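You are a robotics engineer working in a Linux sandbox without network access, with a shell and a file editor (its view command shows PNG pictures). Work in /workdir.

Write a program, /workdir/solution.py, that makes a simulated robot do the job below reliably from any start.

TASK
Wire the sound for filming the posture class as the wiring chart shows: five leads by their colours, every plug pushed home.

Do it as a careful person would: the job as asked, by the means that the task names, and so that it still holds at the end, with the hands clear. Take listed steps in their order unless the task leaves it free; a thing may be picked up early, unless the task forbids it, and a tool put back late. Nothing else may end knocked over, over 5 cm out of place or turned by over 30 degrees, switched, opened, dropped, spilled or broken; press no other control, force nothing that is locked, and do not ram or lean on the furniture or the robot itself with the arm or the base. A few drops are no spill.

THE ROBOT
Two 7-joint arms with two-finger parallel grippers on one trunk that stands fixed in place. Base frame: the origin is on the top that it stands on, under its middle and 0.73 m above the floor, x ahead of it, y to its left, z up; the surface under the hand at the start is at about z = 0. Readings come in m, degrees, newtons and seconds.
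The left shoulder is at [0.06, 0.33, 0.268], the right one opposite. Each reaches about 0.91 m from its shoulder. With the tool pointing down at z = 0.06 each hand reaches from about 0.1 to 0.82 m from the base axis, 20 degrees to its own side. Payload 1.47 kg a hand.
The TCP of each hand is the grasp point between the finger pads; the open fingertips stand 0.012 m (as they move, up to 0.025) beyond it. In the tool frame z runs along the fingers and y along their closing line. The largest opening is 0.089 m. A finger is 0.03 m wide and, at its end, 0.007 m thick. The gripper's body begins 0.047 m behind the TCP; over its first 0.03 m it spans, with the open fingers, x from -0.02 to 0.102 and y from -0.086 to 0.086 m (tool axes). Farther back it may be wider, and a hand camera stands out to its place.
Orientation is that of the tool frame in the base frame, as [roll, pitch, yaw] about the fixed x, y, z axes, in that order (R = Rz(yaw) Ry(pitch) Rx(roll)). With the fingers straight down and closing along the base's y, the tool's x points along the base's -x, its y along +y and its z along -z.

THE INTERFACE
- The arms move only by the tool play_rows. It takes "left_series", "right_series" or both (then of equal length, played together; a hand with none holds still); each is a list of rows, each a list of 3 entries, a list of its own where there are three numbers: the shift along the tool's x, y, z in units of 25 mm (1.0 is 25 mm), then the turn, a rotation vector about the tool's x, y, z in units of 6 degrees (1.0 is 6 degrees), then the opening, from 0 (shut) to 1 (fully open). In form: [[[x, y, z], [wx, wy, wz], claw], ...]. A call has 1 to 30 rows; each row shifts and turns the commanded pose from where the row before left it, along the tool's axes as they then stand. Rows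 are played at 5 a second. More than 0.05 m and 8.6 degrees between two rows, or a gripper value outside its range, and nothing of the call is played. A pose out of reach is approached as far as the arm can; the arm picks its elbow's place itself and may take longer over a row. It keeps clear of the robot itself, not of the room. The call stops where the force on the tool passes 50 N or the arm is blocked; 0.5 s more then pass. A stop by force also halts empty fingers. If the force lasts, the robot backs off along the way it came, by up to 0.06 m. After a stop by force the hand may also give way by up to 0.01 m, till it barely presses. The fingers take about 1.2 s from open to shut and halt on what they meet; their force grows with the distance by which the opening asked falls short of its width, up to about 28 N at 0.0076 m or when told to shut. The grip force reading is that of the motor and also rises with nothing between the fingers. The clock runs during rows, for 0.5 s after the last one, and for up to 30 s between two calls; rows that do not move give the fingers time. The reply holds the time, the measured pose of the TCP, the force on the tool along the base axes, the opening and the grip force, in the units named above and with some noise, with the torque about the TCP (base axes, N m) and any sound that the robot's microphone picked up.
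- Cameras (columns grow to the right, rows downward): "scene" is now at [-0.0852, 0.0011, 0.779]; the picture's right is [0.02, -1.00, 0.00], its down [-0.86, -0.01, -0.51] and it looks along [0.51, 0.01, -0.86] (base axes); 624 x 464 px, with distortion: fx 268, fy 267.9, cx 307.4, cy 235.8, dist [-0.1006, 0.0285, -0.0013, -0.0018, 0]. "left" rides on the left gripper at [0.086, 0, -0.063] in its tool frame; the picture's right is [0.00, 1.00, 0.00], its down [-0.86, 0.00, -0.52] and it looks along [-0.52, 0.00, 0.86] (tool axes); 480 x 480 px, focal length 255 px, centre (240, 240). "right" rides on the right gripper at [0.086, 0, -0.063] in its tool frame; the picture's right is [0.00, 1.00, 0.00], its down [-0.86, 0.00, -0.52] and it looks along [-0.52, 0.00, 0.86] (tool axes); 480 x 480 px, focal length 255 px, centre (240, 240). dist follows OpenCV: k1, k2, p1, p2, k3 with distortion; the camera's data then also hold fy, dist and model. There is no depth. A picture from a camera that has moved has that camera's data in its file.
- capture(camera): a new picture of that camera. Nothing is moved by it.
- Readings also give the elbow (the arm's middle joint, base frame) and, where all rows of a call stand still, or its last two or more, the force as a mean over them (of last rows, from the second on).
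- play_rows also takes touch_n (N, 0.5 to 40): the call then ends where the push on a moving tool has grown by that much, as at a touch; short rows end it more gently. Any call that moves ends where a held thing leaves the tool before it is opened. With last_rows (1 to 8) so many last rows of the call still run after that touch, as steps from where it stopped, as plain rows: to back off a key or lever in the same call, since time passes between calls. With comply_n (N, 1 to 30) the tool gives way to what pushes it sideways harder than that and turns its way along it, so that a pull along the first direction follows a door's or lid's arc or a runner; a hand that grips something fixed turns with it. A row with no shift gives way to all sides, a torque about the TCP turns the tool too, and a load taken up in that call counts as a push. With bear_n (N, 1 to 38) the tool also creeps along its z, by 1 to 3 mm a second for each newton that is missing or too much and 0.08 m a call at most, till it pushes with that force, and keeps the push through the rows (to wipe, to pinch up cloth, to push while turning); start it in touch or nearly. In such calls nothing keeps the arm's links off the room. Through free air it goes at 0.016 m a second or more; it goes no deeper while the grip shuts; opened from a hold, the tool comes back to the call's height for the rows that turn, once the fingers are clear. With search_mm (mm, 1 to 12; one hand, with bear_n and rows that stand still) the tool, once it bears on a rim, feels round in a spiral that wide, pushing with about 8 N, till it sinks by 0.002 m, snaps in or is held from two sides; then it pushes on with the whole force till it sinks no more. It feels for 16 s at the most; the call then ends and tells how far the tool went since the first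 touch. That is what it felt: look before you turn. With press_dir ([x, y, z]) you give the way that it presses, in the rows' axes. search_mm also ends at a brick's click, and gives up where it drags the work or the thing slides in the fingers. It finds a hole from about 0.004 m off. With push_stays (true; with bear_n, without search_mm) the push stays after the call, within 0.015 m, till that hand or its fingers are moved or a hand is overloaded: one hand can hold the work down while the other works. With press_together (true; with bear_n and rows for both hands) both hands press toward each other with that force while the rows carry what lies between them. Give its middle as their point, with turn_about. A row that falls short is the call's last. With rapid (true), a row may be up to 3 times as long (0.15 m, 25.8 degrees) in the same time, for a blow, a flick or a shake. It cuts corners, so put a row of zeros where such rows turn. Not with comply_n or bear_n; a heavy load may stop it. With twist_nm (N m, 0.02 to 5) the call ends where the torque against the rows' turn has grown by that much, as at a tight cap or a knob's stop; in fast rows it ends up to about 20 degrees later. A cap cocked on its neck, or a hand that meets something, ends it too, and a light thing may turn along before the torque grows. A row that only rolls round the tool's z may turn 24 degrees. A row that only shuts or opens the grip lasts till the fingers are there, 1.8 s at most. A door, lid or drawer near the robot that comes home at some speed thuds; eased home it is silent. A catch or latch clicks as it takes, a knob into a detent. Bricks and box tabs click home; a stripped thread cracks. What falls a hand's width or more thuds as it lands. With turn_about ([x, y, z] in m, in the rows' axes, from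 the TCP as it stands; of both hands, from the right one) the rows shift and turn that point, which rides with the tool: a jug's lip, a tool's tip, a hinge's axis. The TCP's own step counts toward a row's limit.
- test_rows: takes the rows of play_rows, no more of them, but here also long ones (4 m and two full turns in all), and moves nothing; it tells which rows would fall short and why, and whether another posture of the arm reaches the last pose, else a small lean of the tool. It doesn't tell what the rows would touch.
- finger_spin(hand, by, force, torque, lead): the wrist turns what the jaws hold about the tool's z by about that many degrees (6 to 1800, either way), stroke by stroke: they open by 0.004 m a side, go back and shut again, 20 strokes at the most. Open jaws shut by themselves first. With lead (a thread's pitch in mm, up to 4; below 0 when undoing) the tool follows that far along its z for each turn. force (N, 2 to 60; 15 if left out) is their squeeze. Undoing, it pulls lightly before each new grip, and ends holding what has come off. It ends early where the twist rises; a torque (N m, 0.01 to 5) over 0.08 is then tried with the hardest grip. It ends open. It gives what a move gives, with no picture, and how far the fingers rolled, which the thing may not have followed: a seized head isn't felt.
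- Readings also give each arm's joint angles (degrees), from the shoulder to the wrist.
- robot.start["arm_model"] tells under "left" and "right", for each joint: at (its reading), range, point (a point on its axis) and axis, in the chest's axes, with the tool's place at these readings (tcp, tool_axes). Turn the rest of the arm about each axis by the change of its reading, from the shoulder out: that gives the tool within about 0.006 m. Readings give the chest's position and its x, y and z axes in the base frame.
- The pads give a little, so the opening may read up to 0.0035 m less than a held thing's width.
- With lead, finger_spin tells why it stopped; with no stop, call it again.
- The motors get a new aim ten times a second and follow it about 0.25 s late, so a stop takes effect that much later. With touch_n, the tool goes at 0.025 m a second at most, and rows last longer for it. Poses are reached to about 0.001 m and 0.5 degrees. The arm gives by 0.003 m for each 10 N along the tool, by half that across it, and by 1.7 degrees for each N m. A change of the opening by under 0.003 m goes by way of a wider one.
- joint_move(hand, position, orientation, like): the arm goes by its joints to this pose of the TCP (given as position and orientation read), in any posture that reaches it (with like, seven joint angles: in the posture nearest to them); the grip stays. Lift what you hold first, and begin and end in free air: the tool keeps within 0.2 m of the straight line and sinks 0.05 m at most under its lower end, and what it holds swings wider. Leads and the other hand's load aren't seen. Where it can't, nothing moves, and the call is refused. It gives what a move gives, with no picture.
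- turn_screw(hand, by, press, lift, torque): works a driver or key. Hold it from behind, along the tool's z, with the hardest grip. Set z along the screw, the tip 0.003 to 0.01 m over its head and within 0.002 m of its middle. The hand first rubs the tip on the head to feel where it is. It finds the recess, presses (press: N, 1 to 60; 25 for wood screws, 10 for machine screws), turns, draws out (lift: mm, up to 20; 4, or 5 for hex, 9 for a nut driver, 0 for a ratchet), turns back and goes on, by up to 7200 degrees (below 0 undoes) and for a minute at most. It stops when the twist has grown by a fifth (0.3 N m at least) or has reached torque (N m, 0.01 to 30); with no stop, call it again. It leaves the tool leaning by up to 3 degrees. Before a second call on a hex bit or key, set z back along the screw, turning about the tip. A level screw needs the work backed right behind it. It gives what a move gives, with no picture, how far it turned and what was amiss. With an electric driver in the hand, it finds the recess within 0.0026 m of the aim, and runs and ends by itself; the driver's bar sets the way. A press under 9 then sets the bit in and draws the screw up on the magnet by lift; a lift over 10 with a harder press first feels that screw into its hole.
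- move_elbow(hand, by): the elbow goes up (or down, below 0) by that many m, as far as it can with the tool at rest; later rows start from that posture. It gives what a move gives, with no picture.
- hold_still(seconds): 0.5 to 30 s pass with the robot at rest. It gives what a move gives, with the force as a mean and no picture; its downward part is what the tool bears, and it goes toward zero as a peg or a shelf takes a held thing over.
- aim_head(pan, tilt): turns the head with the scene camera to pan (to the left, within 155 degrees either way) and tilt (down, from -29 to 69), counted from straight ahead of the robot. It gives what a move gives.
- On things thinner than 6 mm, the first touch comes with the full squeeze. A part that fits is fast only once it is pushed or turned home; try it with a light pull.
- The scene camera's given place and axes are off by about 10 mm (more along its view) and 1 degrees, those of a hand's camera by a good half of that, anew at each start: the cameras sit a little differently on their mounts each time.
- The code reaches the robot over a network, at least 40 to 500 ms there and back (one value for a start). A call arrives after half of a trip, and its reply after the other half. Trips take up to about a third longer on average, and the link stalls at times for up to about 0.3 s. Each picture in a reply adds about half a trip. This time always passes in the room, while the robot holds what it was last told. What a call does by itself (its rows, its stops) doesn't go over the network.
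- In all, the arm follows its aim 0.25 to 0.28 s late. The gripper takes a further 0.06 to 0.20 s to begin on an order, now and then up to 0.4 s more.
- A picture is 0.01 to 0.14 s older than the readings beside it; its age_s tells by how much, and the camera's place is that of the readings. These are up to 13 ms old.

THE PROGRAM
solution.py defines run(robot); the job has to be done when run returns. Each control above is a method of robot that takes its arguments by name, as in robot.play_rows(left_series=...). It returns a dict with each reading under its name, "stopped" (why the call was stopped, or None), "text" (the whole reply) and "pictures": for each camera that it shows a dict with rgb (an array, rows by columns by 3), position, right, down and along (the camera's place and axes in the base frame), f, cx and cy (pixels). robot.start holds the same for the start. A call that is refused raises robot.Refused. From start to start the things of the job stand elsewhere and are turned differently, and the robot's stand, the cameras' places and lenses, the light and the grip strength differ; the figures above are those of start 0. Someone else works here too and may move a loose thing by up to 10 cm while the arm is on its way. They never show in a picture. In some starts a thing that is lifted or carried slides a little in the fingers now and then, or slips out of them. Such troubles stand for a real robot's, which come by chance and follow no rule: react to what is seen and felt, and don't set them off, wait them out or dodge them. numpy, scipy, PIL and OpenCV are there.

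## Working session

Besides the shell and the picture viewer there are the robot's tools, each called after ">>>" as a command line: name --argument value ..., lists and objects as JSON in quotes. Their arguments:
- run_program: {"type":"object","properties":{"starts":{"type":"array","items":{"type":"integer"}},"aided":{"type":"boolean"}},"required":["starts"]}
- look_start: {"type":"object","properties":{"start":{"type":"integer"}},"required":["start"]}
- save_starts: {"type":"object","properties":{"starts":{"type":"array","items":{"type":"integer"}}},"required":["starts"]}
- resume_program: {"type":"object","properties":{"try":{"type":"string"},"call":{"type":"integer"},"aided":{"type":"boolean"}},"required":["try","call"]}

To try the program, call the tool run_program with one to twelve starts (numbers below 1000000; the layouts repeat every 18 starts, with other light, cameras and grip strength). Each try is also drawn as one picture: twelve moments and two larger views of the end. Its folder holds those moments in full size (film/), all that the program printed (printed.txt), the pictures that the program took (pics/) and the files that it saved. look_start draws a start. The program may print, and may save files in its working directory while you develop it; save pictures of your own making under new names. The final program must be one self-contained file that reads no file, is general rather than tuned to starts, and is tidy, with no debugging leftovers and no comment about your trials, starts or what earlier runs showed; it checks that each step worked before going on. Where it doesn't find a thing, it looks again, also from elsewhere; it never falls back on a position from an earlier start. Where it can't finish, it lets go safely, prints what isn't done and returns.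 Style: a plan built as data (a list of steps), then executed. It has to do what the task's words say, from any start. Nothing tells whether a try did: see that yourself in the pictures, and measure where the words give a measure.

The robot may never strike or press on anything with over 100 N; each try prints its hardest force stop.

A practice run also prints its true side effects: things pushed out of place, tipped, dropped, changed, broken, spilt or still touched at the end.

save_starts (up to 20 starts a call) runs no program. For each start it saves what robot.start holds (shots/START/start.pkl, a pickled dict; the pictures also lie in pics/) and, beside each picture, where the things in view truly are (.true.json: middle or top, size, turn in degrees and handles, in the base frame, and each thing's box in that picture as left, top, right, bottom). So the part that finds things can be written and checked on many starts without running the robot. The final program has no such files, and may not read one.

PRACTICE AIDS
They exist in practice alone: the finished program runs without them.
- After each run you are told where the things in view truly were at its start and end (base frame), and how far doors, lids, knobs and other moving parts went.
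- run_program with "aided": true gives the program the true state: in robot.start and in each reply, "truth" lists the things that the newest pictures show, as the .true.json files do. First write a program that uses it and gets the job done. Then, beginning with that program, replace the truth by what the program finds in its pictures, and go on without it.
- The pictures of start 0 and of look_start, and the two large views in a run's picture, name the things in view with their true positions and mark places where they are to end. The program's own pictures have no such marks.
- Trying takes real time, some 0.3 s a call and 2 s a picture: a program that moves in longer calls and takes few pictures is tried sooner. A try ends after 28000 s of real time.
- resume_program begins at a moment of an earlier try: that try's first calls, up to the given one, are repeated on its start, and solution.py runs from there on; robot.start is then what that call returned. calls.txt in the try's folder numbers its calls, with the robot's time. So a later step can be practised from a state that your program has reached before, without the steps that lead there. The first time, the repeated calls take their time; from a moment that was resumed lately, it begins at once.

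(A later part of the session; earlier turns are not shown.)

```bash
cd /workdir && ls && wc -l src/*.py solution.py
```

```text
__pycache__
build.py
hover.txt
hv.py
kin.py
labels.pkl
lg.py
lib0.py
log.txt
mt.py
off.py
pics
pv.py
replay.py
runs
sb.py
shots
solution.py
src
src_v2
src_v3
src_v3b
start0
t1.py
t10.py
t11.py
t12.py
t13.py
t14.py
t15.py
t16.py
t17.py
t18.py
t19.py
t2.py
t20.py
t21.py
t3.py
t4.py
t5.py
t6.py
t7.py
t8.py
t9.py
v
vu.py
    19 src/dev.py
   509 src/p1.py
   209 src/p2.py
   164 src/p3.py
   792 src/p4.py
    86 src/t_job.py
    40 src/t_probe.py
    31 src/t_survey.py
  1695 solution.py
  3545 total
```

```bash
cd /workdir && cat src/p1.py
```

```text
"""Wires the sound for the posture class: five leads, each plug pushed home in its socket.

Each plug is taken from the table with a leaning hand, turned upright, lined up over its socket by
that hand's camera, felt into the hole with light taps and pushed until it snaps home.
Lengths are in metres and angles in degrees; a pose is a pair (position, rotation matrix).
"""
from dataclasses import dataclass, field
from itertools import combinations, islice, permutations, product

import cv2
import numpy as np
from PIL import Image, ImageDraw, ImageFont
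from scipy import ndimage
from scipy.optimize import least_squares, linear_sum_assignment
from scipy.spatial.transform import Rotation

UP = np.array([0.0, 0.0, 1.0])
STILL = (np.zeros(3), np.zeros(3))
HANDS = ("left", "right")
FULL_GAP = 0.089
FINGER_END = 0.025
FINGER_HALF = 0.015
FINGER_THICK = 0.007
CAMERA_AT = np.array([0.086, 0.0, -0.063])
CAMERA_SLANT = 31.2
CARRY_HEIGHT = 0.165

BODY = 0.028
RELIEF = 0.010
CABLE_RADIUS = 0.0025
RING_RADIUS = 0.0083
HOLE_RADII = (0.0022, 0.0036)
LABEL_AHEAD = 0.0162


@dataclass(frozen=True)
class Lead:
    """A lead's colour, and the size of the plugs at its ends."""
    colour: str
    hue: float
    saturation: float
    radius: float
    pin: float
    pin_radius: float


@dataclass(frozen=True)
class Panel:
    """What surrounds a socket: its height, its lettering's size, and blocks (from, to, half width, top) behind it."""
    top: float
    lettering: tuple
    blocks: tuple


RED = Lead("red", 3, 0.52, 0.0075, 0.030, 0.0032)
YELLOW = Lead("yellow", 51, 0.56, 0.006, 0.014, 0.0018)
GREEN = Lead("green", 124, 0.34, 0.006, 0.014, 0.0018)
BLUE = Lead("blue", 222, 0.44, 0.006, 0.014, 0.0018)
PURPLE = Lead("purple", 267, 0.35, 0.0075, 0.030, 0.0032)
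LEADS = (RED, YELLOW, GREEN, BLUE, PURPLE)

MIXER_BLOCKS = ((-0.025, 0.086, 0.024, 0.049), (0.03, 0.086, 0.024, 0.06))
PANELS = {
    "MIC OUT": Panel(0.0427, (0.031, 0.0056), ((-0.025, 0.086, 0.035, 0.043), (0.025, 0.086, 0.025, 0.186))),
    "CLIP OUT": Panel(0.0388, (0.031, 0.005), ((-0.025, 0.076, 0.035, 0.039), (0.055, 0.076, 0.035, 0.116))),
    "MUSIC OUT": Panel(0.0327, (0.031, 0.0042), ((-0.025, 0.076, 0.031, 0.033), (0.04, 0.076, 0.031, 0.11))),
    "CAM IN": Panel(0.031, (0.029, 0.0058), ((-0.025, 0.086, 0.034, 0.031), (0.022, 0.086, 0.042, 0.115))),
    "SPKR IN": Panel(0.071, (0.031, 0.0056), ((-0.026, 0.076, 0.036, 0.071), (0.035, 0.076, 0.02, 0.082))),
    "CLIP": Panel(0.0489, (0.019, 0.0058), MIXER_BLOCKS),
    "MIC": Panel(0.0489, (0.015, 0.0058), MIXER_BLOCKS),
    "MUSIC": Panel(0.0489, (0.0265, 0.0058), MIXER_BLOCKS),
    "SPKR": Panel(0.0489, (0.0225, 0.0058), MIXER_BLOCKS),
    "CAM": Panel(0.0489, (0.0185, 0.0058), MIXER_BLOCKS),
}


@dataclass
class Socket:
    label: str
    place: np.ndarray
    turn: float
    lead: Lead = None
    home: bool = False
    failed_approaches: list = field(default_factory=list)

    @property
    def on_mixer(self):
        return PANELS[self.label].blocks is MIXER_BLOCKS

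    def device_boxes(self):
        return [(*(self.place + heading(self.turn) * (near + far) / 2)[:2], self.turn, (far - near) / 2, half_width, top)
                for near, far, half_width, top in PANELS[self.label].blocks]


@dataclass
class Plug:
    """The shoulder is the middle of the body's front face; the direction is that of the pin."""
    lead: Lead
    shoulder: np.ndarray
    direction: np.ndarray

    def at(self, along):
        return self.shoulder + np.multiply.outer(along, self.direction)

    def carried(self, before, after):
        """The plug, had it gone with a hand from one pose to another."""
        R = after[1] @ before[1].T
        return Plug(self.lead, after[0] + R @ (self.shoulder - before[0]), R @ self.direction)


@dataclass
class Hold:
    """What a hand has taken: the plug as it lay, the hand's pose there, the fingers' gap, and the plug in the tool's axes."""
    plug: Plug
    pose: tuple
    gap: float
    held: Plug


class Setback(Exception):
    """A step did not work out; the message says what was seen or felt."""


class Refusal(Setback):
    """The robot would not carry out a call."""


# ---------------------------------------------------------------- geometry

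def norm(v):
    return np.linalg.norm(v, axis=-1)


def unit(v):
    return v / norm(v)[..., None]


def dot(a, b):
    return np.sum(a * b, axis=-1)


def apply(R, v):
    return (R @ np.asarray(v, float)[..., None])[..., 0]


def inverse(R):
    return np.swapaxes(R, -1, -2)


def wrap(degrees):
    return (degrees + 180) % 360 - 180


def heading(azimuth):
    a = np.radians(azimuth)
    return np.stack([np.cos(a), np.sin(a), 0 * a], axis=-1)


def azimuth_of(v):
    return np.degrees(np.arctan2(v[..., 1], v[..., 0]))


def axis_rotation(axis, radians):
    a = np.asarray(radians, float)[..., None, None]
    K = np.cross(np.eye(3), np.asarray(axis, float)[..., None, :])
    return np.eye(3) + np.sin(a) * K + (1 - np.cos(a)) * (K @ K)


def angle_about(axis, a, b):
    """The turn about the axis that brings a towards b, in radians."""
    return np.arctan2(dot(axis, np.cross(a, b)), dot(a, b) - dot(a, axis) * dot(b, axis))


def angles_for_dot(axis, a, b, value):
    """Both turns of a about the axis after which its product with b has that value."""
    fixed = dot(a, axis) * dot(b, axis)
    c, s = dot(a, b) - fixed, dot(b, np.cross(axis, a))
    with np.errstate(invalid="ignore", divide="ignore"):
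        spread = np.arccos((value - fixed) / np.hypot(c, s))
    return np.stack([np.arctan2(s, c) + spread, np.arctan2(s, c) - spread])


def leaning(azimuth, lean):
    """A hand with its camera on the azimuth's side, the fingers leaning that way from straight down."""
    d, a = heading(azimuth), np.radians(lean)
    x, z = d * np.cos(a) + UP * np.sin(a), d * np.sin(a) - UP * np.cos(a)
    return np.stack([x, np.cross(z, x), z], axis=1)


def shifted(pose, by):
    return pose[0] + by, pose[1]


def box_distance(points, boxes):
    """Distance of each point to the nearest upright box (x, y, azimuth, half length, half width, top)."""
    boxes = np.asarray(boxes, float)
    dx, dy = points[..., None, 0] - boxes[:, 0], points[..., None, 1] - boxes[:, 1]
    c, s = np.cos(np.radians(boxes[:, 2])), np.sin(np.radians(boxes[:, 2]))
    u = np.maximum(np.abs(dx * c + dy * s) - boxes[:, 3], 0)
    v = np.maximum(np.abs(dy * c - dx * s) - boxes[:, 4], 0)
    w = np.maximum(points[..., None, 2] - boxes[:, 5], 0)
    return np.sqrt((u * u + v * v + w * w).min(axis=-1))


# ---------------------------------------------------------------- the arms

def hand_balls(gap):
    """Balls (x, y, z, radius) in the tool frame that cover the gripper, its camera and the wrist."""
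    balls = [(0.094, 0, -0.082, 0.022), (0.058, 0, -0.11, 0.016), (-0.04, 0, -0.105, 0.028),
             (0, 0, -0.068, 0.023), (0, 0, -0.165, 0.047), (0, 0, -0.205, 0.055), (0, 0, -0.247, 0.06)]
    for side in (-1, 1):
        pad = side * gap / 2
        balls += [(x, pad + side * 0.0035, 0.0215, 0.004) for x in (-0.0115, 0, 0.0115)]
        balls += [(x, pad + side * 0.006, z, 0.008) for x in (-0.008, 0.008) for z in (0.008, -0.008)]
        balls += [(x, pad + side * y, z, 0.009) for x in (-0.007, 0.007) for y, z in ((0.012, -0.022), (0.026, -0.037))]
        balls += [(0, pad + side * 0.029, -0.056, 0.014)]
        balls += [(0, side * 0.029, z, r) for z, r in ((-0.068, 0.024), (-0.095, 0.029), (-0.125, 0.034))]
    return np.array(balls, float)


class Linkage:
    """Forward and inverse kinematics of one arm, from the model that the robot gives."""

    LINK_RADII = np.array([0.065, 0.065, 0.065, 0.08, 0.065, 0.06, 0.055, 0.05, 0.055])

    def __init__(self, model, chest):
        self.at = np.array(model["at"])
        self.low, self.high = np.array(model["range"]).T
        self.points = np.array(model["point"]) + chest
        self.axes = unit(np.array(model["axis"]))
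        self.tcp = np.array(model["tcp"]) + chest
        self.tool = np.array(model["tool_axes"]).T
        self.shoulder = self.points[0]

    def frames(self, q):
        turns = np.radians(q - self.at)
        R, p, frames = np.eye(3), np.zeros(3), []
        for j, (axis, point) in enumerate(zip(self.axes, self.points)):
            step = axis_rotation(axis, turns[..., j])
            p, R = p + apply(R, point - apply(step, point)), R @ step
            frames.append((p, R))
        return frames

    def pose(self, q):
        p, R = self.frames(q)[6]
        return p + apply(R, self.tcp), R @ self.tool

    def balls(self, q, gap):
        """Centres and radii of balls over the links (first) and the hand, for postures q."""
        frames = self.frames(q)
        upper, elbow, wrist = (frames[j][0] + apply(frames[j][1], self.points[j]) for j in (2, 3, 4))
        forearm = apply(frames[4][1], self.axes[4])
        forearm = forearm * np.sign(dot(forearm, elbow - wrist))[..., None]
        links = [self.shoulder + (upper - self.shoulder) * part for part in (0.35, 0.7, 1.0)] + [elbow]
        links += [wrist + forearm * back for back in (0.3, 0.22, 0.15, 0.075, 0.0)]
        hand = hand_balls(gap)
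        p, R = frames[6]
        on_hand = p[..., None, :] + (self.tcp + hand[:, :3] @ self.tool.T) @ inverse(R)
        return np.concatenate([np.stack(links, axis=-2), on_hand], axis=-2), np.r_[self.LINK_RADII, hand[:, 3]]

    def base_balls(self, q):
        """Centres and radii of balls over the column and the shoulder, which bulges to one side."""
        (_, swivel), _, (p, R) = self.frames(q)[:3]
        bulge = self.shoulder - np.sign(self.shoulder[1]) * 0.06 * apply(swivel, self.axes[1])
        upper = unit(p + apply(R, self.points[2]) - self.shoulder)
        column = [self.shoulder * [1, 1, part] + 0 * bulge for part in (0.15, 0.45, 0.75, 1.0)]
        return np.stack(column + [bulge, bulge + 0.1 * upper], axis=-2), np.array([0.07, 0.075, 0.08, 0.08, 0.08, 0.07])

    def postures(self, pose):
        """The postures that reach the pose, solved in closed form for each angle of the last joint."""
        a, elbow, wrist = self.axes, self.points[3], self.points[4]
        t7 = np.radians(np.arange(self.low[6], self.high[6], 3.0) - self.at[6])
        whole = pose[1] @ self.tool.T
        G = whole @ axis_rotation(a[6], -t7)
        reach = pose[0] + whole @ (self.points[6] - self.tcp) + apply(G, wrist - self.points[6]) - self.shoulder
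        fore, upper = wrist - elbow, self.shoulder - elbow
        t4 = angles_for_dot(a[3], fore, upper, (fore @ fore + upper @ upper - dot(reach, reach)) / 2)
        R4 = axis_rotation(a[3], t4)
        aim = axis_rotation(unit(unit(apply(R4, fore) - upper) + unit(reach)), np.pi)
        swivel = angles_for_dot(unit(reach), apply(aim @ R4, a[4]), apply(G, a[5]), 0.0)
        R3 = axis_rotation(unit(reach), swivel) @ aim
        rest = inverse(R3 @ R4) @ G
        t5 = angle_about(a[4], a[5], apply(rest, a[5]))
        t6 = -angle_about(a[5], a[4], apply(inverse(rest), a[4]))
        t2 = angles_for_dot(a[1], a[2], a[0], dot(apply(R3, a[2]), a[0]))
        R2 = axis_rotation(a[1], t2)
        t1 = angle_about(a[0], apply(R2, a[2]), apply(R3, a[2]))
        t3 = angle_about(a[2], a[1], apply(inverse(axis_rotation(a[0], t1) @ R2) @ R3, a[1]))
        q = np.degrees(np.stack(np.broadcast_arrays(t1, t2, t3, t4, t5, t6, t7), axis=-1)).reshape(-1, 7)
        middle = (self.low + self.high) / 2
        q = wrap(q + self.at - middle) + middle
        usable = np.all((q > self.low + 6) & (q < self.high - 6), axis=1)
        return q[usable & (q[:, 5] > 10) & (np.abs(q[:, [0, 2, 4]]).max(axis=1) < 140)]

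    def strain(self, q):
        """How awkward a posture is: twisted, or near the end of a joint."""
        margin = np.minimum(q - self.low, self.high - q)
        twist = (q[..., 2] / 60) ** 2 + (q[..., 4] / 80) ** 2 + (q[..., 1] / 90) ** 2
        return twist + 6 * np.exp(-margin / 12).sum(axis=-1) + 6 * np.exp(-np.abs(q[..., 5]) / 15)


class Arm:
    """One arm with its gripper and camera; long moves are planned by joints, short ones are straight."""

    TRUNK = [(-0.02, 0, 0, 0.03, 0.03, 0.9), (0.0, 0, 0, 0.09, 0.03, 0.13), (0.02, 0, 0, 0.05, 0.05, 0.07)]
    PARKED = np.array([-65.0, -20, 0, 125, 0, 76, 0])

    def __init__(self, cell, name):
        start = cell.robot.start
        self.cell, self.name, self.side = cell, name, 1 if name == "left" else -1
        self.linkage = Linkage(start["arm_model"][name], UP * start["chest position"][2])
        self.opening = min(self.gap, FULL_GAP)
        self.mount, self.white = np.zeros(6), np.ones(3)
        self.holding = None

    def reading(self, what):
        return np.array(self.cell.reading[f"{self.name}_{what}"])

    @property
    def pose(self):
        return self.reading("position"), Rotation.from_euler("xyz", self.reading("orientation"), degrees=True).as_matrix()

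    @property
    def joints(self):
        return self.reading("joint angles")

    @property
    def gap(self):
        return float(self.reading("finger_gap"))

    @property
    def other(self):
        return self.cell.arms[HANDS[self.side > 0]]

    def clearance(self, q, gap=None, other_at=None):
        """For postures q: the room left to the things on the table, and to the robot itself."""
        centres, radii = self.linkage.balls(q, self.gap if gap is None else gap)
        links = len(Linkage.LINK_RADII)
        spare = np.where(np.arange(len(radii)) < links, 0.03, 0.0)
        things = box_distance(centres, self.cell.obstacles()) - radii - spare
        big = radii > 0.02
        things[..., big] = np.minimum(things, centres[..., 2] - radii - spare)[..., big]
        trunk = box_distance(centres, self.TRUNK) - radii
        base, base_radii = self.linkage.base_balls(q)
        own = norm(centres[..., links - 2:, None, :] - base[..., None, :, :]) - radii[links - 2:, None] - base_radii - 0.012
        other_at = self.other.joints if other_at is None else other_at
        theirs, their_radii = (np.concatenate(parts) for parts in zip(self.other.linkage.balls(other_at, self.other.gap),
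                                                                      self.other.linkage.base_balls(other_at)))
        mine, coarse = radii > 0.0075, their_radii > 0.0085
        apart = norm(centres[..., mine, None, :] - theirs[coarse]) - radii[mine, None] - their_radii[coarse] - 0.025
        return things.min(axis=-1), np.minimum.reduce([trunk.min(axis=-1), own.min(axis=(-1, -2)), apart.min(axis=(-1, -2))])

    def options(self, pose, margin=0.02, **setting):
        """The clear postures at a pose, with their costs."""
        q = self.linkage.postures(pose)
        if not len(q):
            return q, np.zeros(0)
        q = q[np.argsort(self.linkage.strain(q))][:120][::1 + (len(q) > 60)]
        things, robot = self.clearance(q, **setting)
        clear = (things > margin) & (robot > 0.005)
        return q[clear], (self.linkage.strain(q) + 3 * np.exp(-np.maximum(robot, 0) / 0.025))[clear]

    def line_is_clear(self, a, b, held=None, **setting):
        """Whether a straight line of the joints is free; with a plug in the hand it must also be easy on the lead."""
        q = a + (b - a) * np.linspace(0, 1, int(np.abs(b - a).max() / 3) + 3)[:, None]
        p, _ = self.linkage.pose(q)
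        if p[:, 2].min() < min(p[0, 2], p[-1, 2], 0.2) - 0.045 or self.cell.among_leads(p[1:-1], p[[0, -1], 0].max()).any():
            return False
        if held is not None and not self.carries_gently(q, held):
            return False
        return all(room.min() > min(enough, room[0] - 0.002, room[-1] - 0.002)
                   for room, enough in zip(self.clearance(q, **setting), (0.02, 0.003)))

    def carries_gently(self, q, held):
        """Whether the plug keeps near its direct way and within its lead's reach, without twirling or hitting things."""
        p, R = self.linkage.pose(q)
        grip, tip = p + apply(R, held.at(-BODY)), p + apply(R, held.at(held.lead.pin))
        chord = grip[0] + (grip[-1] - grip[0]) * np.linspace(0, 1, 15)[:, None]
        twirl = np.degrees(Rotation.from_matrix(inverse(R[:-1]) @ R[1:]).magnitude().sum())
        room = np.minimum(box_distance(tip, self.cell.obstacles()), tip[:, 2])
        spans = [norm(grip - anchor) for anchor in self.cell.anchors(held.lead)]
        return (norm(grip[:, None] - chord).min(axis=1).max() < 0.09 and twirl < 200
                and room.min() > min(0.03, room[0] - 0.004, room[-1] - 0.004)
                and all(span.max() < max(span[0], span[-1], 0.26) + 0.015 for span in spans))

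    def joint_move(self, q):
        p, R = self.linkage.pose(q)
        reply = self.cell.call("joint_move", hand=self.name, position=p.tolist(), like=q.tolist(),
                               orientation=Rotation.from_matrix(R).as_euler("xyz", degrees=True).tolist())
        if reply["stopped"]:
            raise Setback(f"the {self.name} arm was stopped on its way: {reply['stopped']}")
        if self.holding and norm(self.reading("force")) > 4.5:
            raise Setback(f"the {self.holding.plug.lead.colour} lead is caught on something")

    def swing(self, q):
        """Goes to a posture in a straight line of the joints, in stretches short enough to stay on it."""
        count = int(np.max(np.abs(q - self.joints) / ([65] * 6 + [150]))) + 1
        for goal in np.linspace(self.joints, q, count + 1)[1:]:
            try:
                self.joint_move(goal)
            except Refusal:
                for nearer in np.linspace(self.joints, goal, 4)[1:]:
                    self.joint_move(nearer)
                log("split helped")  #DEV

    def ways(self, goals):
        """Clear ways from the present posture to any of the goals: first the direct ones, then detours."""
        held = self.holding and self.holding.held
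        for i, goal in enumerate(goals):
            if self.line_is_clear(self.joints, goal, held):
                yield i, [goal]
        chance = np.random.default_rng(0)
        for spread, (i, goal) in product((12, 25, 45, 30), enumerate(goals[:3])):
            now = self.joints
            vias = now + (goal - now) * chance.uniform(0.1, 0.9, (150, 1)) + chance.normal(0, spread, (150, 7))
            vias = np.clip(vias, self.linkage.low + 10, self.linkage.high - 10)
            (things, robot), places = self.clearance(vias), self.linkage.pose(vias)[0]
            usable = (things > 0.04) & (robot > 0.015) & (vias[:, 5] > 15) & (places[:, 2] > 0.1) & ~self.cell.among_leads(places)
            if held:
                start, end = (self.linkage.pose(q)[0] for q in (now, goal))
                usable &= norm(places - start) + norm(places - end) < norm(end - start) + 0.1
            vias = vias[usable]
            vias = vias[np.argsort(norm(vias - now) + norm(vias - goal))][:24]
            firsts, lasts = [], []
            for via in vias:
                first, last = self.line_is_clear(now, via, held), self.line_is_clear(via, goal, held)
                firsts, lasts = firsts + [via] * first, lasts + [via] * last
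                if first and last and self.line_is_clear(self.joints, via, held):
                    yield i, [via, goal]
            for first, last in product(firsts[:5], lasts[:5]):
                if not held and self.line_is_clear(first, last) and self.line_is_clear(self.joints, first):
                    yield i, [first, last, goal]

    def travel(self, goals):
        """Goes through free air to one of these postures, the earlier ones preferred; gives its number."""
        for i, way in islice(self.ways(goals), 8):
            try:
                for q in way:
                    self.swing(q)
                return i
            except Refusal:
                continue
        raise Setback(f"the {self.name} arm has no clear way")

    def go(self, pose):
        q, costs = self.options(pose)
        self.travel(q[np.argsort(costs + norm(q - self.joints) / 150)][:30:4])

    def routes(self, stops, **setting):
        """Smooth chains of postures through stops of (pose, margin), with their costs: one for each last posture."""
        chains, total = np.zeros((1, 0, 7)), np.zeros(1)
        for pose, margin in stops:
            q, costs = self.options(pose, margin, **setting)
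            step = q[:, None] - chains[:, -1] if chains.size else np.zeros((len(q), 1, 7))
            sums = total + np.where(np.abs(step).max(axis=-1, initial=0) < 40, dot(step, step) / 60 ** 2, np.inf)
            reached = np.isfinite(sums).any(axis=1)
            if not reached.any():
                return np.zeros((0, len(stops), 7)), np.zeros(0)
            chains = np.concatenate([chains[sums.argmin(axis=1)], q[:, None]], axis=1)[reached]
            total = (sums.min(axis=1) + costs / len(stops))[reached]
        return chains, total

    def play(self, rows, **limits):
        """Plays rows of (shift, turn) in the tool's axes; tells whether something stopped them."""
        series = [[(np.asarray(shift) / 0.025).tolist(), (np.asarray(turn) / 6).tolist(), self.opening / FULL_GAP]
                  for shift, turn in rows]
        return bool(self.cell.call("play_rows", **{f"{self.name}_series": series}, **limits)["stopped"])

    def slide(self, pose, step=0.02, rest=0, **limits):
        """Moves straight to a pose nearby and rests there for some rows; tells whether something stopped the hand."""
        p, R = self.pose
        turn = Rotation.from_matrix(R.T @ pose[1]).as_rotvec(degrees=True)
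        count = int(np.clip(np.ceil(max(norm(pose[0] - p) / step, norm(turn) / 5)), 1, 30 - rest))
        along = [R @ Rotation.from_rotvec(turn * i / count, degrees=True).as_matrix() for i in range(count)]
        return self.play([(Ri.T @ (pose[0] - p) / count, turn / count) for Ri in along] + [STILL] * rest, **limits)

    def set_gap(self, gap):
        if gap != self.opening:
            self.opening = gap
            self.play([STILL])

    def check_hold(self):
        if self.holding and self.gap < 0.75 * self.holding.gap:
            raise Setback(f"the {self.holding.plug.lead.colour} plug has slipped from the pads")

    def let_go(self, gap):
        self.holding = None
        self.set_gap(gap)

    def look(self):
        return View(self.cell.call("capture", camera=self.name)["pictures"][self.name], self)

    def rise(self, height):
        p, R = self.pose
        if p[2] < height - 0.005:
            self.slide((p + UP * (height - p[2]), R))

    def park(self):
        """Takes the arm up and out to its own side, away from the other's work."""
        if np.abs(self.joints[:6] - self.PARKED[:6]).max() > 8:
            self.travel([np.r_[self.PARKED[:6], np.clip(self.joints[6], -160, 160)]])


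def camera_pose(place, azimuth, tilt):
    """The hand's pose with its camera at that place, looking towards the azimuth, tilted from straight down."""
    R = leaning(azimuth + 180, CAMERA_SLANT - tilt)
    return np.asarray(place, float) - R @ CAMERA_AT, R
```

```bash
cd /workdir && sed -n 1,400p src/p4.py
```

```text
# ---------------------------------------------------------------- grasps

GRIP_BACK = 0.022
SHIFT_LIFT = 0.04


@dataclass(frozen=True)
class Grasp:
    """A way to take a lying plug: how far behind its shoulder, and how the hand is turned, leant and rolled.

    Farther back the grasp is on the cable, which may lie aside of the plug's axis and bend away from it.
    """
    back: float = GRIP_BACK
    skew: float = 0
    lean: float = 50
    roll: float = 0
    aside: float = 0
    bend: float = 0

    @property
    def on_cable(self):
        return np.hypot(self.back, self.aside) > BODY + RELIEF

    @property
    def penalty(self):
        place = 2.5 + 15 * np.hypot(self.back, self.aside) if self.on_cable else 50 * abs(self.back - 0.016)
        return place + abs(wrap(2 * self.skew)) / 6.5 + abs(self.roll) / 4

    @property
    def tread(self):
        """Half the length over which the pads come down beside the plug."""
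        return 0.008 if self.lean > 40 else 0.016

    def width(self, lead):
        return 2 * (CABLE_RADIUS if self.on_cable else lead.radius)

    def gap(self, lead):
        a, play = np.radians(self.skew), 0.005 if self.on_cable else 0.002 if self.roll else 0.0035
        return self.width(lead) / abs(np.cos(a)) + 2 * (self.tread * abs(np.tan(a)) + play)

    def spot(self, plug):
        return np.r_[(plug.at(-self.back) + self.aside * np.cross(UP, plug.direction))[:2], self.width(plug.lead) / 2]

    def azimuth(self, plug):
        return azimuth_of(plug.direction) + self.bend + self.skew

    def pose(self, plug):
        """The hand's pose with the fingers astride the plug and their lowest corner just off the table."""
        roll = axis_rotation(heading(self.azimuth(plug)), np.radians(self.roll))
        R = roll @ leaning(self.azimuth(plug), self.lean)
        p = self.spot(plug) - R @ [-FINGER_HALF * np.sign(self.lean), 0, FINGER_END]
        outer = self.gap(plug.lead) / 2 + FINGER_THICK
        lowest = min((p + R @ [x, y, FINGER_END])[2] for x, y in product((-FINGER_HALF, FINGER_HALF), (-outer, outer)))
        return p + roll[:, 2] * (0.0008 - lowest) / roll[2, 2], R

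    def squared(self, plug):
        """The plug as it lies once the pads have shut on it."""
        direction = heading(azimuth_of(plug.direction) + wrap(2 * self.skew) / 2)
        return Plug(plug.lead, plug.at(-self.back) + direction * self.back, direction)

    def crowding(self, plug, views):
        """Square millimetres of stray cable under the fingers and between them."""
        grid = level_grid(np.r_[self.spot(plug)[:2], 0.003], self.tread - 0.001, self.gap(plug.lead) / 2 + FINGER_THICK,
                          0.001, self.azimuth(plug))
        if self.on_cable or self.back > BODY:
            return covered(views, grid, leads=set(LEADS) - {plug.lead}).sum()
        return covered(views, grid, plug).sum()


APPROACH_PENALTIES = {0: 0, 15: 0.4, -15: 0.6, 30: 1.2, -30: 2.5, 45: 3, -45: 5}
PLUGGING_GRASPS = [Grasp(skew=skew) for skew in (0, 6, -6, 12, -12)]
SHIFTING_GRASPS = [Grasp(back, skew + reverse, lean, roll)
                   for back, reverse in product((0.022, 0.014, 0.006, 0.033), (0, 180))
                   for skew, lean, roll in [*product((0, 15, -15, 30, -30), (50, 25, 0), (0,)),
                                            *product((0, 15, -15), (0, 25), (10, -10, 18, -18))]]


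def cable_grasps(plug, views):
    """Grasps along the cable behind the plug."""
    left, path = np.cross(UP, plug.direction), list(cable_behind(views, plug))[1:-1:2]
    return [Grasp(dot(plug.shoulder - point, plug.direction), reverse, lean, 0,
                  dot(point - plug.shoulder, left), azimuth - azimuth_of(plug.direction))
            for (point, azimuth), reverse, lean in product(path, (0, 180), (0, 30))]


def upright_pose(held, place, approach):
    """The hand's pose, reaching in towards that azimuth, with the held plug upright and its shoulder at the place."""
    R = leaning(approach + 180, -40)
    pointing = R @ held.direction
    R = axis_rotation(unit(pointing - UP), np.pi) @ axis_rotation(pointing, np.pi) @ R
    return place - R @ held.shoulder, R


def in_tool(plug, pose):
    return plug.carried(pose, (np.zeros(3), np.eye(3)))


def in_room(held, pose):
    return held.carried((np.zeros(3), np.eye(3)), pose)


def at_level(pose, z):
    return np.r_[pose[0][:2], z], pose[1]


def effort(plug, place):
    """How much of a move it is from where a plug lies to another place."""
    return norm(place.at(-GRIP_BACK) - plug.at(-GRIP_BACK)) / 0.06 + abs(np.degrees(angle_about(UP, plug.direction, place.direction))) / 25


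def picking_stops(pose, height):
    """Stops to look at a plug, take it and lift it to that height, each with the room that it needs."""
    return [(shifted(pose, UP * 0.09), 0.012), (shifted(pose, UP * 0.035), 0.0005), (pose, 0.0005),
            (at_level(pose, height), 0.015 if height > 0.1 else 0.0005)]


def plugging_stops(held, socket, approach):
    """Stops backwards: with the plug home, over the socket, and in the air before it."""
    home = upright_pose(held, socket.place, approach)
    hover = shifted(home, UP * (held.lead.pin + 0.012))
    before = at_level(shifted(hover, -heading(approach) * 0.07), max(CARRY_HEIGHT, hover[0][2]))
    return [(home, 0.0005), (hover, 0.004), (before, 0.015)]


@dataclass
class Move:
    """A planned pick; without an approach the plug is only to be shifted to a better place."""
    cost: float
    arm: Arm
    grasp: Grasp
    posture: np.ndarray
    approach: float = None


class HoleFinder:
    """What is believed about where the hole's mouth lies from the pin's tip: ahead, to the left and upwards.

    A light tap stops on the panel or, near the hole, lower down in its funnel; each tap narrows the belief.
    """

    STEP = 0.00025

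    def __init__(self, lead, doubt):
        self.width, self.depth = lead.pin_radius * 1.2, lead.pin_radius * 1.3
        self.ahead, self.left, self.up = np.meshgrid(*(np.arange(-reach, reach, self.STEP) for reach in (0.011, 0.004, 0.005)), indexing="ij")
        self.belief = np.prod([(1 + (offset / spread) ** 2) ** -power for offset, spread, power in
                               ((self.ahead, doubt, 1.2), (self.left, 0.001, 2), (self.up + 0.0005, 0.0014, 3))], axis=0)

    def miss(self, spot):
        return np.hypot(self.ahead - spot[0], self.left - spot[1])

    def aim(self):
        """The most promising spot for the next tap, at the likeliest level of the panel."""
        best = ndimage.gaussian_filter(self.belief.sum(axis=2), 0.35 * self.width / self.STEP, mode="constant").argmax()
        return np.array([self.ahead[..., 0].flat[best], self.left[..., 0].flat[best], np.average(self.up, weights=self.belief)])

    def note_tap(self, spot):
        """Takes in where a tap stopped; gives the chance that the pin is in the funnel."""
        miss = self.miss(spot)
        level = self.up - self.depth * np.maximum(1 - miss / self.width, 0)
        self.belief *= np.exp(-0.5 * ((spot[2] - level) / 0.0004) ** 2) + 0.01 + 0.3 * ((miss < 0.0007) & (spot[2] < level))
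        self.belief /= self.belief.sum()
        return self.belief[miss < 0.6 * self.width].sum()

    def note_refusal(self, spot):
        """Takes in that the pin did not slide in when it was pressed here."""
        self.belief *= np.clip(self.miss(spot) / (0.6 * self.width), 0.45, 1) ** 3


# ---------------------------------------------------------------- the workplace

SURVEY_STANDS = [((0.33, 0.25, 0.34), 0, 10), ((0.42, 0.40, 0.35), 120, 5), ((0.38, 0.04, 0.31), 50, 10),
                 ((0.17, -0.04, 0.21), 25, 58), ((0.3, -0.2, 0.34), 0, 10)]
MORE_SURVEY_STANDS = [((0.46, 0.44, 0.38), 150, 5), ((0.3, 0.46, 0.33), 0, 20), ((0.24, -0.3, 0.23), 10, 50),
                      ((0.44, -0.3, 0.38), 60, 0)]
OVERVIEW_STANDS = [((0.25, 0.21, 0.38), 0, 12)]
MORE_OVERVIEW_STANDS = [((0.38, 0.3, 0.38), 0, 5), ((0.3, 0.46, 0.36), 0, 10), ((0.16, 0.06, 0.33), 0, 5), ((0.36, 0.04, 0.34), 30, 5)]


class Cell:
    """The robot at its table, with what it has seen there."""

    def __init__(self, robot):
        self.robot, self.reading = robot, robot.start
        self.arms = {name: Arm(self, name) for name in HANDS}
        self.sockets, self.views, self.snapped = {}, [], False

    def call(self, control, **arguments):
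        try:
            reply = getattr(self.robot, control)(**arguments)
        except self.robot.Refused as refusal:
            log("refused", control, refusal, np.round(arguments.get("like", 0)), [a.joints.round() for a in self.arms.values()], arguments.get("hand"))  #DEV
            raise Refusal(f"{control} was refused: {refusal}") from None
        self.reading = {**self.reading, **reply}
        self.snapped |= "snap" in reply["text"]
        watch(self, control, reply)  #DEV
        return reply

    def anchors(self, lead):
        """Where the lead rises from the sockets that it is plugged into."""
        return [socket.place + UP * (BODY + RELIEF) for socket in self.sockets.values() if socket.lead == lead]

    def obstacles(self):
        """Upright boxes over the devices, the chart, the plugs that stand in sockets and the things to the right."""
        wall = (0.95, 0, 0, 0.25, 1.0, 1.5)
        if len(self.sockets) < len(PANELS):
            return [wall, (0.46, 0, 0, 0.14, 0.55, 0.12), (0.48, 0.33, 0, 0.12, 0.18, 0.19), (0.78, 0, 0, 0.25, 1.0, 0.28),
                    (0.4, -0.8, 0, 0.25, 0.42, 0.06)]
        x, y, _ = self.sockets["MUSIC"].place
        return [wall, (x + 0.3, y + 0.04, 0, 0.18, 0.22, 0.1), (x + 0.3, y + 0.04, 0, 0.135, 0.22, 0.27),
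                (0.3, y - 0.8, 0, 0.2, 0.42, 0.055), (0.7, -0.9, 0, 0.2, 0.42, 0.3)] + self.device_boxes()

    def device_boxes(self):
        standing = [(*socket.place[:2], 0, socket.lead.radius, socket.lead.radius, socket.place[2] + BODY + RELIEF)
                    for socket in self.sockets.values() if socket.lead]
        return standing + [box for socket in self.sockets.values() for box in socket.device_boxes()]

    def among_leads(self, places, allowed=0.0):
        """Whether a hand at these places would be low over the devices, where the plugged leads arch."""
        front = min((socket.place[0] - 0.03 for socket in self.sockets.values() if socket.lead), default=np.inf)
        return (places[:, 0] > max(front, allowed + 0.02)) & (np.abs(places[:, 1]) < 0.5) & (places[:, 2] < 0.27)

    # ------------------------------------------------------------ looking

    def looks(self, stands):
        """Pictures from stands of (camera place, azimuth, tilt), given for the left arm and mirrored for the right."""
        views = []
        for arm in sorted(self.arms.values(), key=lambda arm: arm.side * arm.pose[0][1]):
            for (x, y, z), azimuth, tilt in stands:
                for make_room in (y < 0.2, True):
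                    try:
                        if make_room:
                            arm.other.park()
                        arm.go(camera_pose((x, y * arm.side, z), azimuth * arm.side, tilt))
                        arm.set_gap(FULL_GAP)
                        views.append(arm.look())
                        break
                    except Setback as setback:
                        log("stand", (x, y, z), setback)  #DEV
                        continue
        return views

    def survey(self):
        """Finds and names the empty sockets; the first time, it also learns how the hand cameras sit."""
        arms, sightings, views, found = list(self.arms.values()), [], [], {}
        wanted = {label for label in PANELS if label not in self.sockets or not self.sockets[label].lead}
        for stands in (SURVEY_STANDS, MORE_SURVEY_STANDS):
            new = self.looks(stands)
            views += new
            sightings += [(view, pixel) for view in new
                          for pixel in find_rings(view, np.array([0.45, 0, 0.045]), 0.2, 0.58, scales=(0.93, 1.1))]
            if sightings and not self.sockets:
                for tolerance in (0.014, 0.004):
                    calibrate(arms, group_sightings(sightings, tolerance, 2))
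            if sightings:
                found = name_sockets(group_sightings(sightings, 0.002, 2), 0.45 if self.sockets else 0.25)
            if wanted <= set(found):
                break
        log("survey", {k: ((v.place - self.sockets[k].place) * 1000).round() for k, v in found.items() if k in self.sockets})  #DEV
        if not self.sockets:
            if not wanted <= set(found):
                raise Setback("not all of the sockets were found")
            for arm in arms:
                arm.white = colour_cast([view for view in views if view.arm is arm])
            self.sockets = found
        moved = [found[label] for label in wanted & set(found) if norm(found[label].place - self.sockets[label].place) < 0.16]
        for socket in moved:
            self.relocate(self.sockets[socket.label], socket.place, socket.turn)
        for socket in moved:
            self.sockets[socket.label].place = socket.place

    def relocate(self, socket, place, turn):
        """Notes a socket's new place; the other sockets of the mixer go with it."""
        R, old, by = axis_rotation(UP, np.radians(turn - socket.turn)), socket.place, turn - socket.turn
        for other in self.sockets.values():
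            if other is socket or other.on_mixer and socket.on_mixer:
                other.place, other.turn = place + R @ (other.place - old), other.turn + by

    def track(self, socket):
        """Checks a socket's place in the last pictures; if its ring is not there, the devices are surveyed afresh."""
        places = [view.at_height(pixel, socket.place[2]) for view, pixel in self.ring_sightings(socket, self.views)]
        if places and norm(np.mean(places, axis=0) - socket.place) < 0.008:
            self.relocate(socket, np.mean(places, axis=0), socket.turn)
        else:
            self.survey()

    def ring_sightings(self, socket, views):
        """The socket's ring in those pictures that show it about where it was; farther off, its label must suit."""
        sightings = []
        for view in views:
            for pixel in find_rings(view, socket.place, 0.008, 0.008, least=0.8)[:1]:
                place = view.at_height(pixel, socket.place[2])
                if norm(place - socket.place) < 0.005 or read_label(place, [view], list(PANELS))[0].argmax() == list(PANELS).index(socket.label):
                    sightings.append((view, pixel))
        return sightings

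    def loose_plugs(self, lead, views):
        """The lead's plugs that lie on the table, the surest first; what shows on a device or in a socket is none."""
        plugs, devices, right_edge = [], self.device_boxes(), self.sockets["MUSIC"].place[1] - 0.43
        seen = [(score, plug, view) for view in views for score, plug in lying_plugs(view, lead) if score > 0.68]
        for _, plug, view in sorted(seen, key=lambda sighting: -sighting[0]):
            middle = plug.at(-BODY / 2)
            apart = all(norm(middle - other.at(-BODY / 2)) > 0.015 for other in plugs)
            sight_line = np.linspace(middle + UP * 0.006, view.place, 200)
            if apart and middle[1] > right_edge and middle[0] < 0.58 and box_distance(sight_line, devices).min() > 0:
                plugs.append(plug)
        return plugs

    def find_plugs(self, lead):
        """Looks over the table, and from more places if need be, for the lead's ends that are not plugged in."""
        wanted = 2 - len(self.anchors(lead))
        self.views = self.looks(OVERVIEW_STANDS)
        plugs = self.loose_plugs(lead, self.views)
        if len(plugs) < wanted:
            self.views += self.looks(MORE_OVERVIEW_STANDS)
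            plugs = self.loose_plugs(lead, self.views)
        return plugs[:wanted]

    # ------------------------------------------------------------ planning

    def has_room(self, grasp, plug):
        """Whether the hand fits at the plug, and the plug can turn square to the pads."""
        (p, R), balls, boxes = grasp.pose(plug), hand_balls(grasp.gap(plug.lead)), self.obstacles()
        tip = grasp.squared(plug).at(plug.lead.pin)
        return ((box_distance(p + balls[:, :3] @ R.T, boxes) - balls[:, 3]).min() > 0.0005
                and (grasp.skew % 180 == 0 or box_distance(tip, boxes) > 0.003))

    def ranked(self, grasps, plug, views, most_crowding):
        """The grasps that have room and are not too crowded, as (penalty, grasp), the best first."""
        crowded = [(grasp.crowding(plug, views), grasp) for grasp in grasps if self.has_room(grasp, plug)]
        return sorted(((grasp.penalty + crowding / 4, grasp) for crowding, grasp in crowded if crowding <= most_crowding),
                      key=lambda pair: pair[0])

    def plugging_routes(self, arm, held, socket):
        """The ways from the air before the socket into it, as (cost, approach, posture before it), the best first."""
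        found = []
        for approach, penalty in APPROACH_PENALTIES.items():
            chains, costs = arm.routes(plugging_stops(held, socket, approach), gap=2 * held.lead.radius + 0.009, other_at=Arm.PARKED)
            penalty += 2 * socket.failed_approaches.count(approach)
            found += [(cost + penalty, approach, chain[-1]) for chain, cost in zip(chains[::4], costs[::4])]
        return sorted(found, key=lambda route: route[0])

    def plan_plugging(self, plug, socket, views, arms, inertia=0.0):
        """The best way to take the plug so that it can go straight into the socket, if there is one that is not awkward."""
        grasps, moves = self.ranked(PLUGGING_GRASPS, plug, views, 12)[:4 if views else 1], []
        for arm in arms:
            ends, pairs = None, []
            for penalty, grasp in grasps:
                pose = grasp.pose(plug)
                held = in_tool(grasp.squared(plug), pose)
                chains, costs = arm.routes(picking_stops(pose, CARRY_HEIGHT), gap=grasp.gap(plug.lead), other_at=Arm.PARKED)
                if len(chains) and ends is None:
                    ends = self.plugging_routes(arm, held, socket)
                for (chain, cost), (more, approach, before) in product(zip(chains[::3], costs[::3]), ends or []):
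                    total = penalty + cost + more + norm(before - chain[-1]) / 60 + inertia * norm(chain[0] - arm.joints)
                    if total < 22 + 2 * len(socket.failed_approaches):
                        pairs.append((Move(total, arm, grasp, chain[0], approach), chain[-1], before, held))
            pairs.sort(key=lambda pair: pair[0].cost)
            moves += islice((move for move, lifted, before, held in pairs[:10] + pairs[10:400:6]
                             if arm.line_is_clear(lifted, before, held, gap=2 * plug.lead.radius, other_at=Arm.PARKED)), 1)
        return min(moves, key=lambda move: move.cost, default=None)

    def plan_shifting(self, plug, views, arms, inertia=0.0):
        """The best way to take the plug or its cable at all, if there is one."""
        best = None
        for (penalty, grasp), arm in product(self.ranked(SHIFTING_GRASPS + cable_grasps(plug, views), plug, views, 70), arms):
            if best is not None and penalty + 0.5 > best.cost:
                break
            pose = grasp.pose(plug)
            chains, costs = arm.routes(picking_stops(pose, pose[0][2] + SHIFT_LIFT), gap=grasp.gap(plug.lead), other_at=Arm.PARKED)
            costs = costs + penalty + inertia * norm(chains[:, 0] - arm.joints)
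            if len(chains) and (best is None or costs.min() < best.cost):
                best = Move(costs.min(), arm, grasp, chains[costs.argmin(), 0])
        return best

    def plan_move(self, plug, socket, views, present=None):
        """A move into the socket, or else to a better place; an arm that is present is preferred, and as it stands."""
        choices = [([present], 0.02)] * bool(present) + [(list(self.arms.values()), 0.0)]
        for arms, inertia in choices:
            move = self.plan_plugging(plug, socket, views, arms, inertia)
            if move:
                return move
        for arms, inertia in choices:
            move = self.plan_shifting(plug, views, arms, inertia)
            if move:
                return move
        raise Setback(f"no hand can get at the {plug.lead.colour} plug")

    def free_places(self, plug):
        """Places to lay the plug, clear of cables and within its lead's reach, as (cost, plug), the best first."""
        front = self.sockets["MUSIC"].place[0] - 0.08
        table = level_grid(np.array([0.24, 0, 0.003]), 0.2, 0.45, 0.003)
        clutter = covered(self.views, table, leads=set(LEADS) - {plug.lead}) + 0.3 * covered(self.views, table, plug, [plug.lead])
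        clutter, anchors, places = cv2.blur(clutter, (17, 17)), self.anchors(plug.lead), []
        for row, column, turn in product(range(0, len(table), 6), range(0, table.shape[1], 9), (0, 25, -25, 50, -50, 80, -80)):
            spot, direction = np.r_[table[row, column, :2], plug.lead.radius], heading(azimuth_of(plug.direction) + turn)
            reach = all(norm(spot - anchor) < max(0.27, norm(plug.shoulder - anchor)) for anchor in anchors)
            if reach and 0.15 < spot[0] < front and abs(spot[1]) < 0.38:
                place = Plug(plug.lead, spot + direction * GRIP_BACK, direction)
                backwards = max(dot(plug.shoulder - place.shoulder, plug.direction), 0)
```

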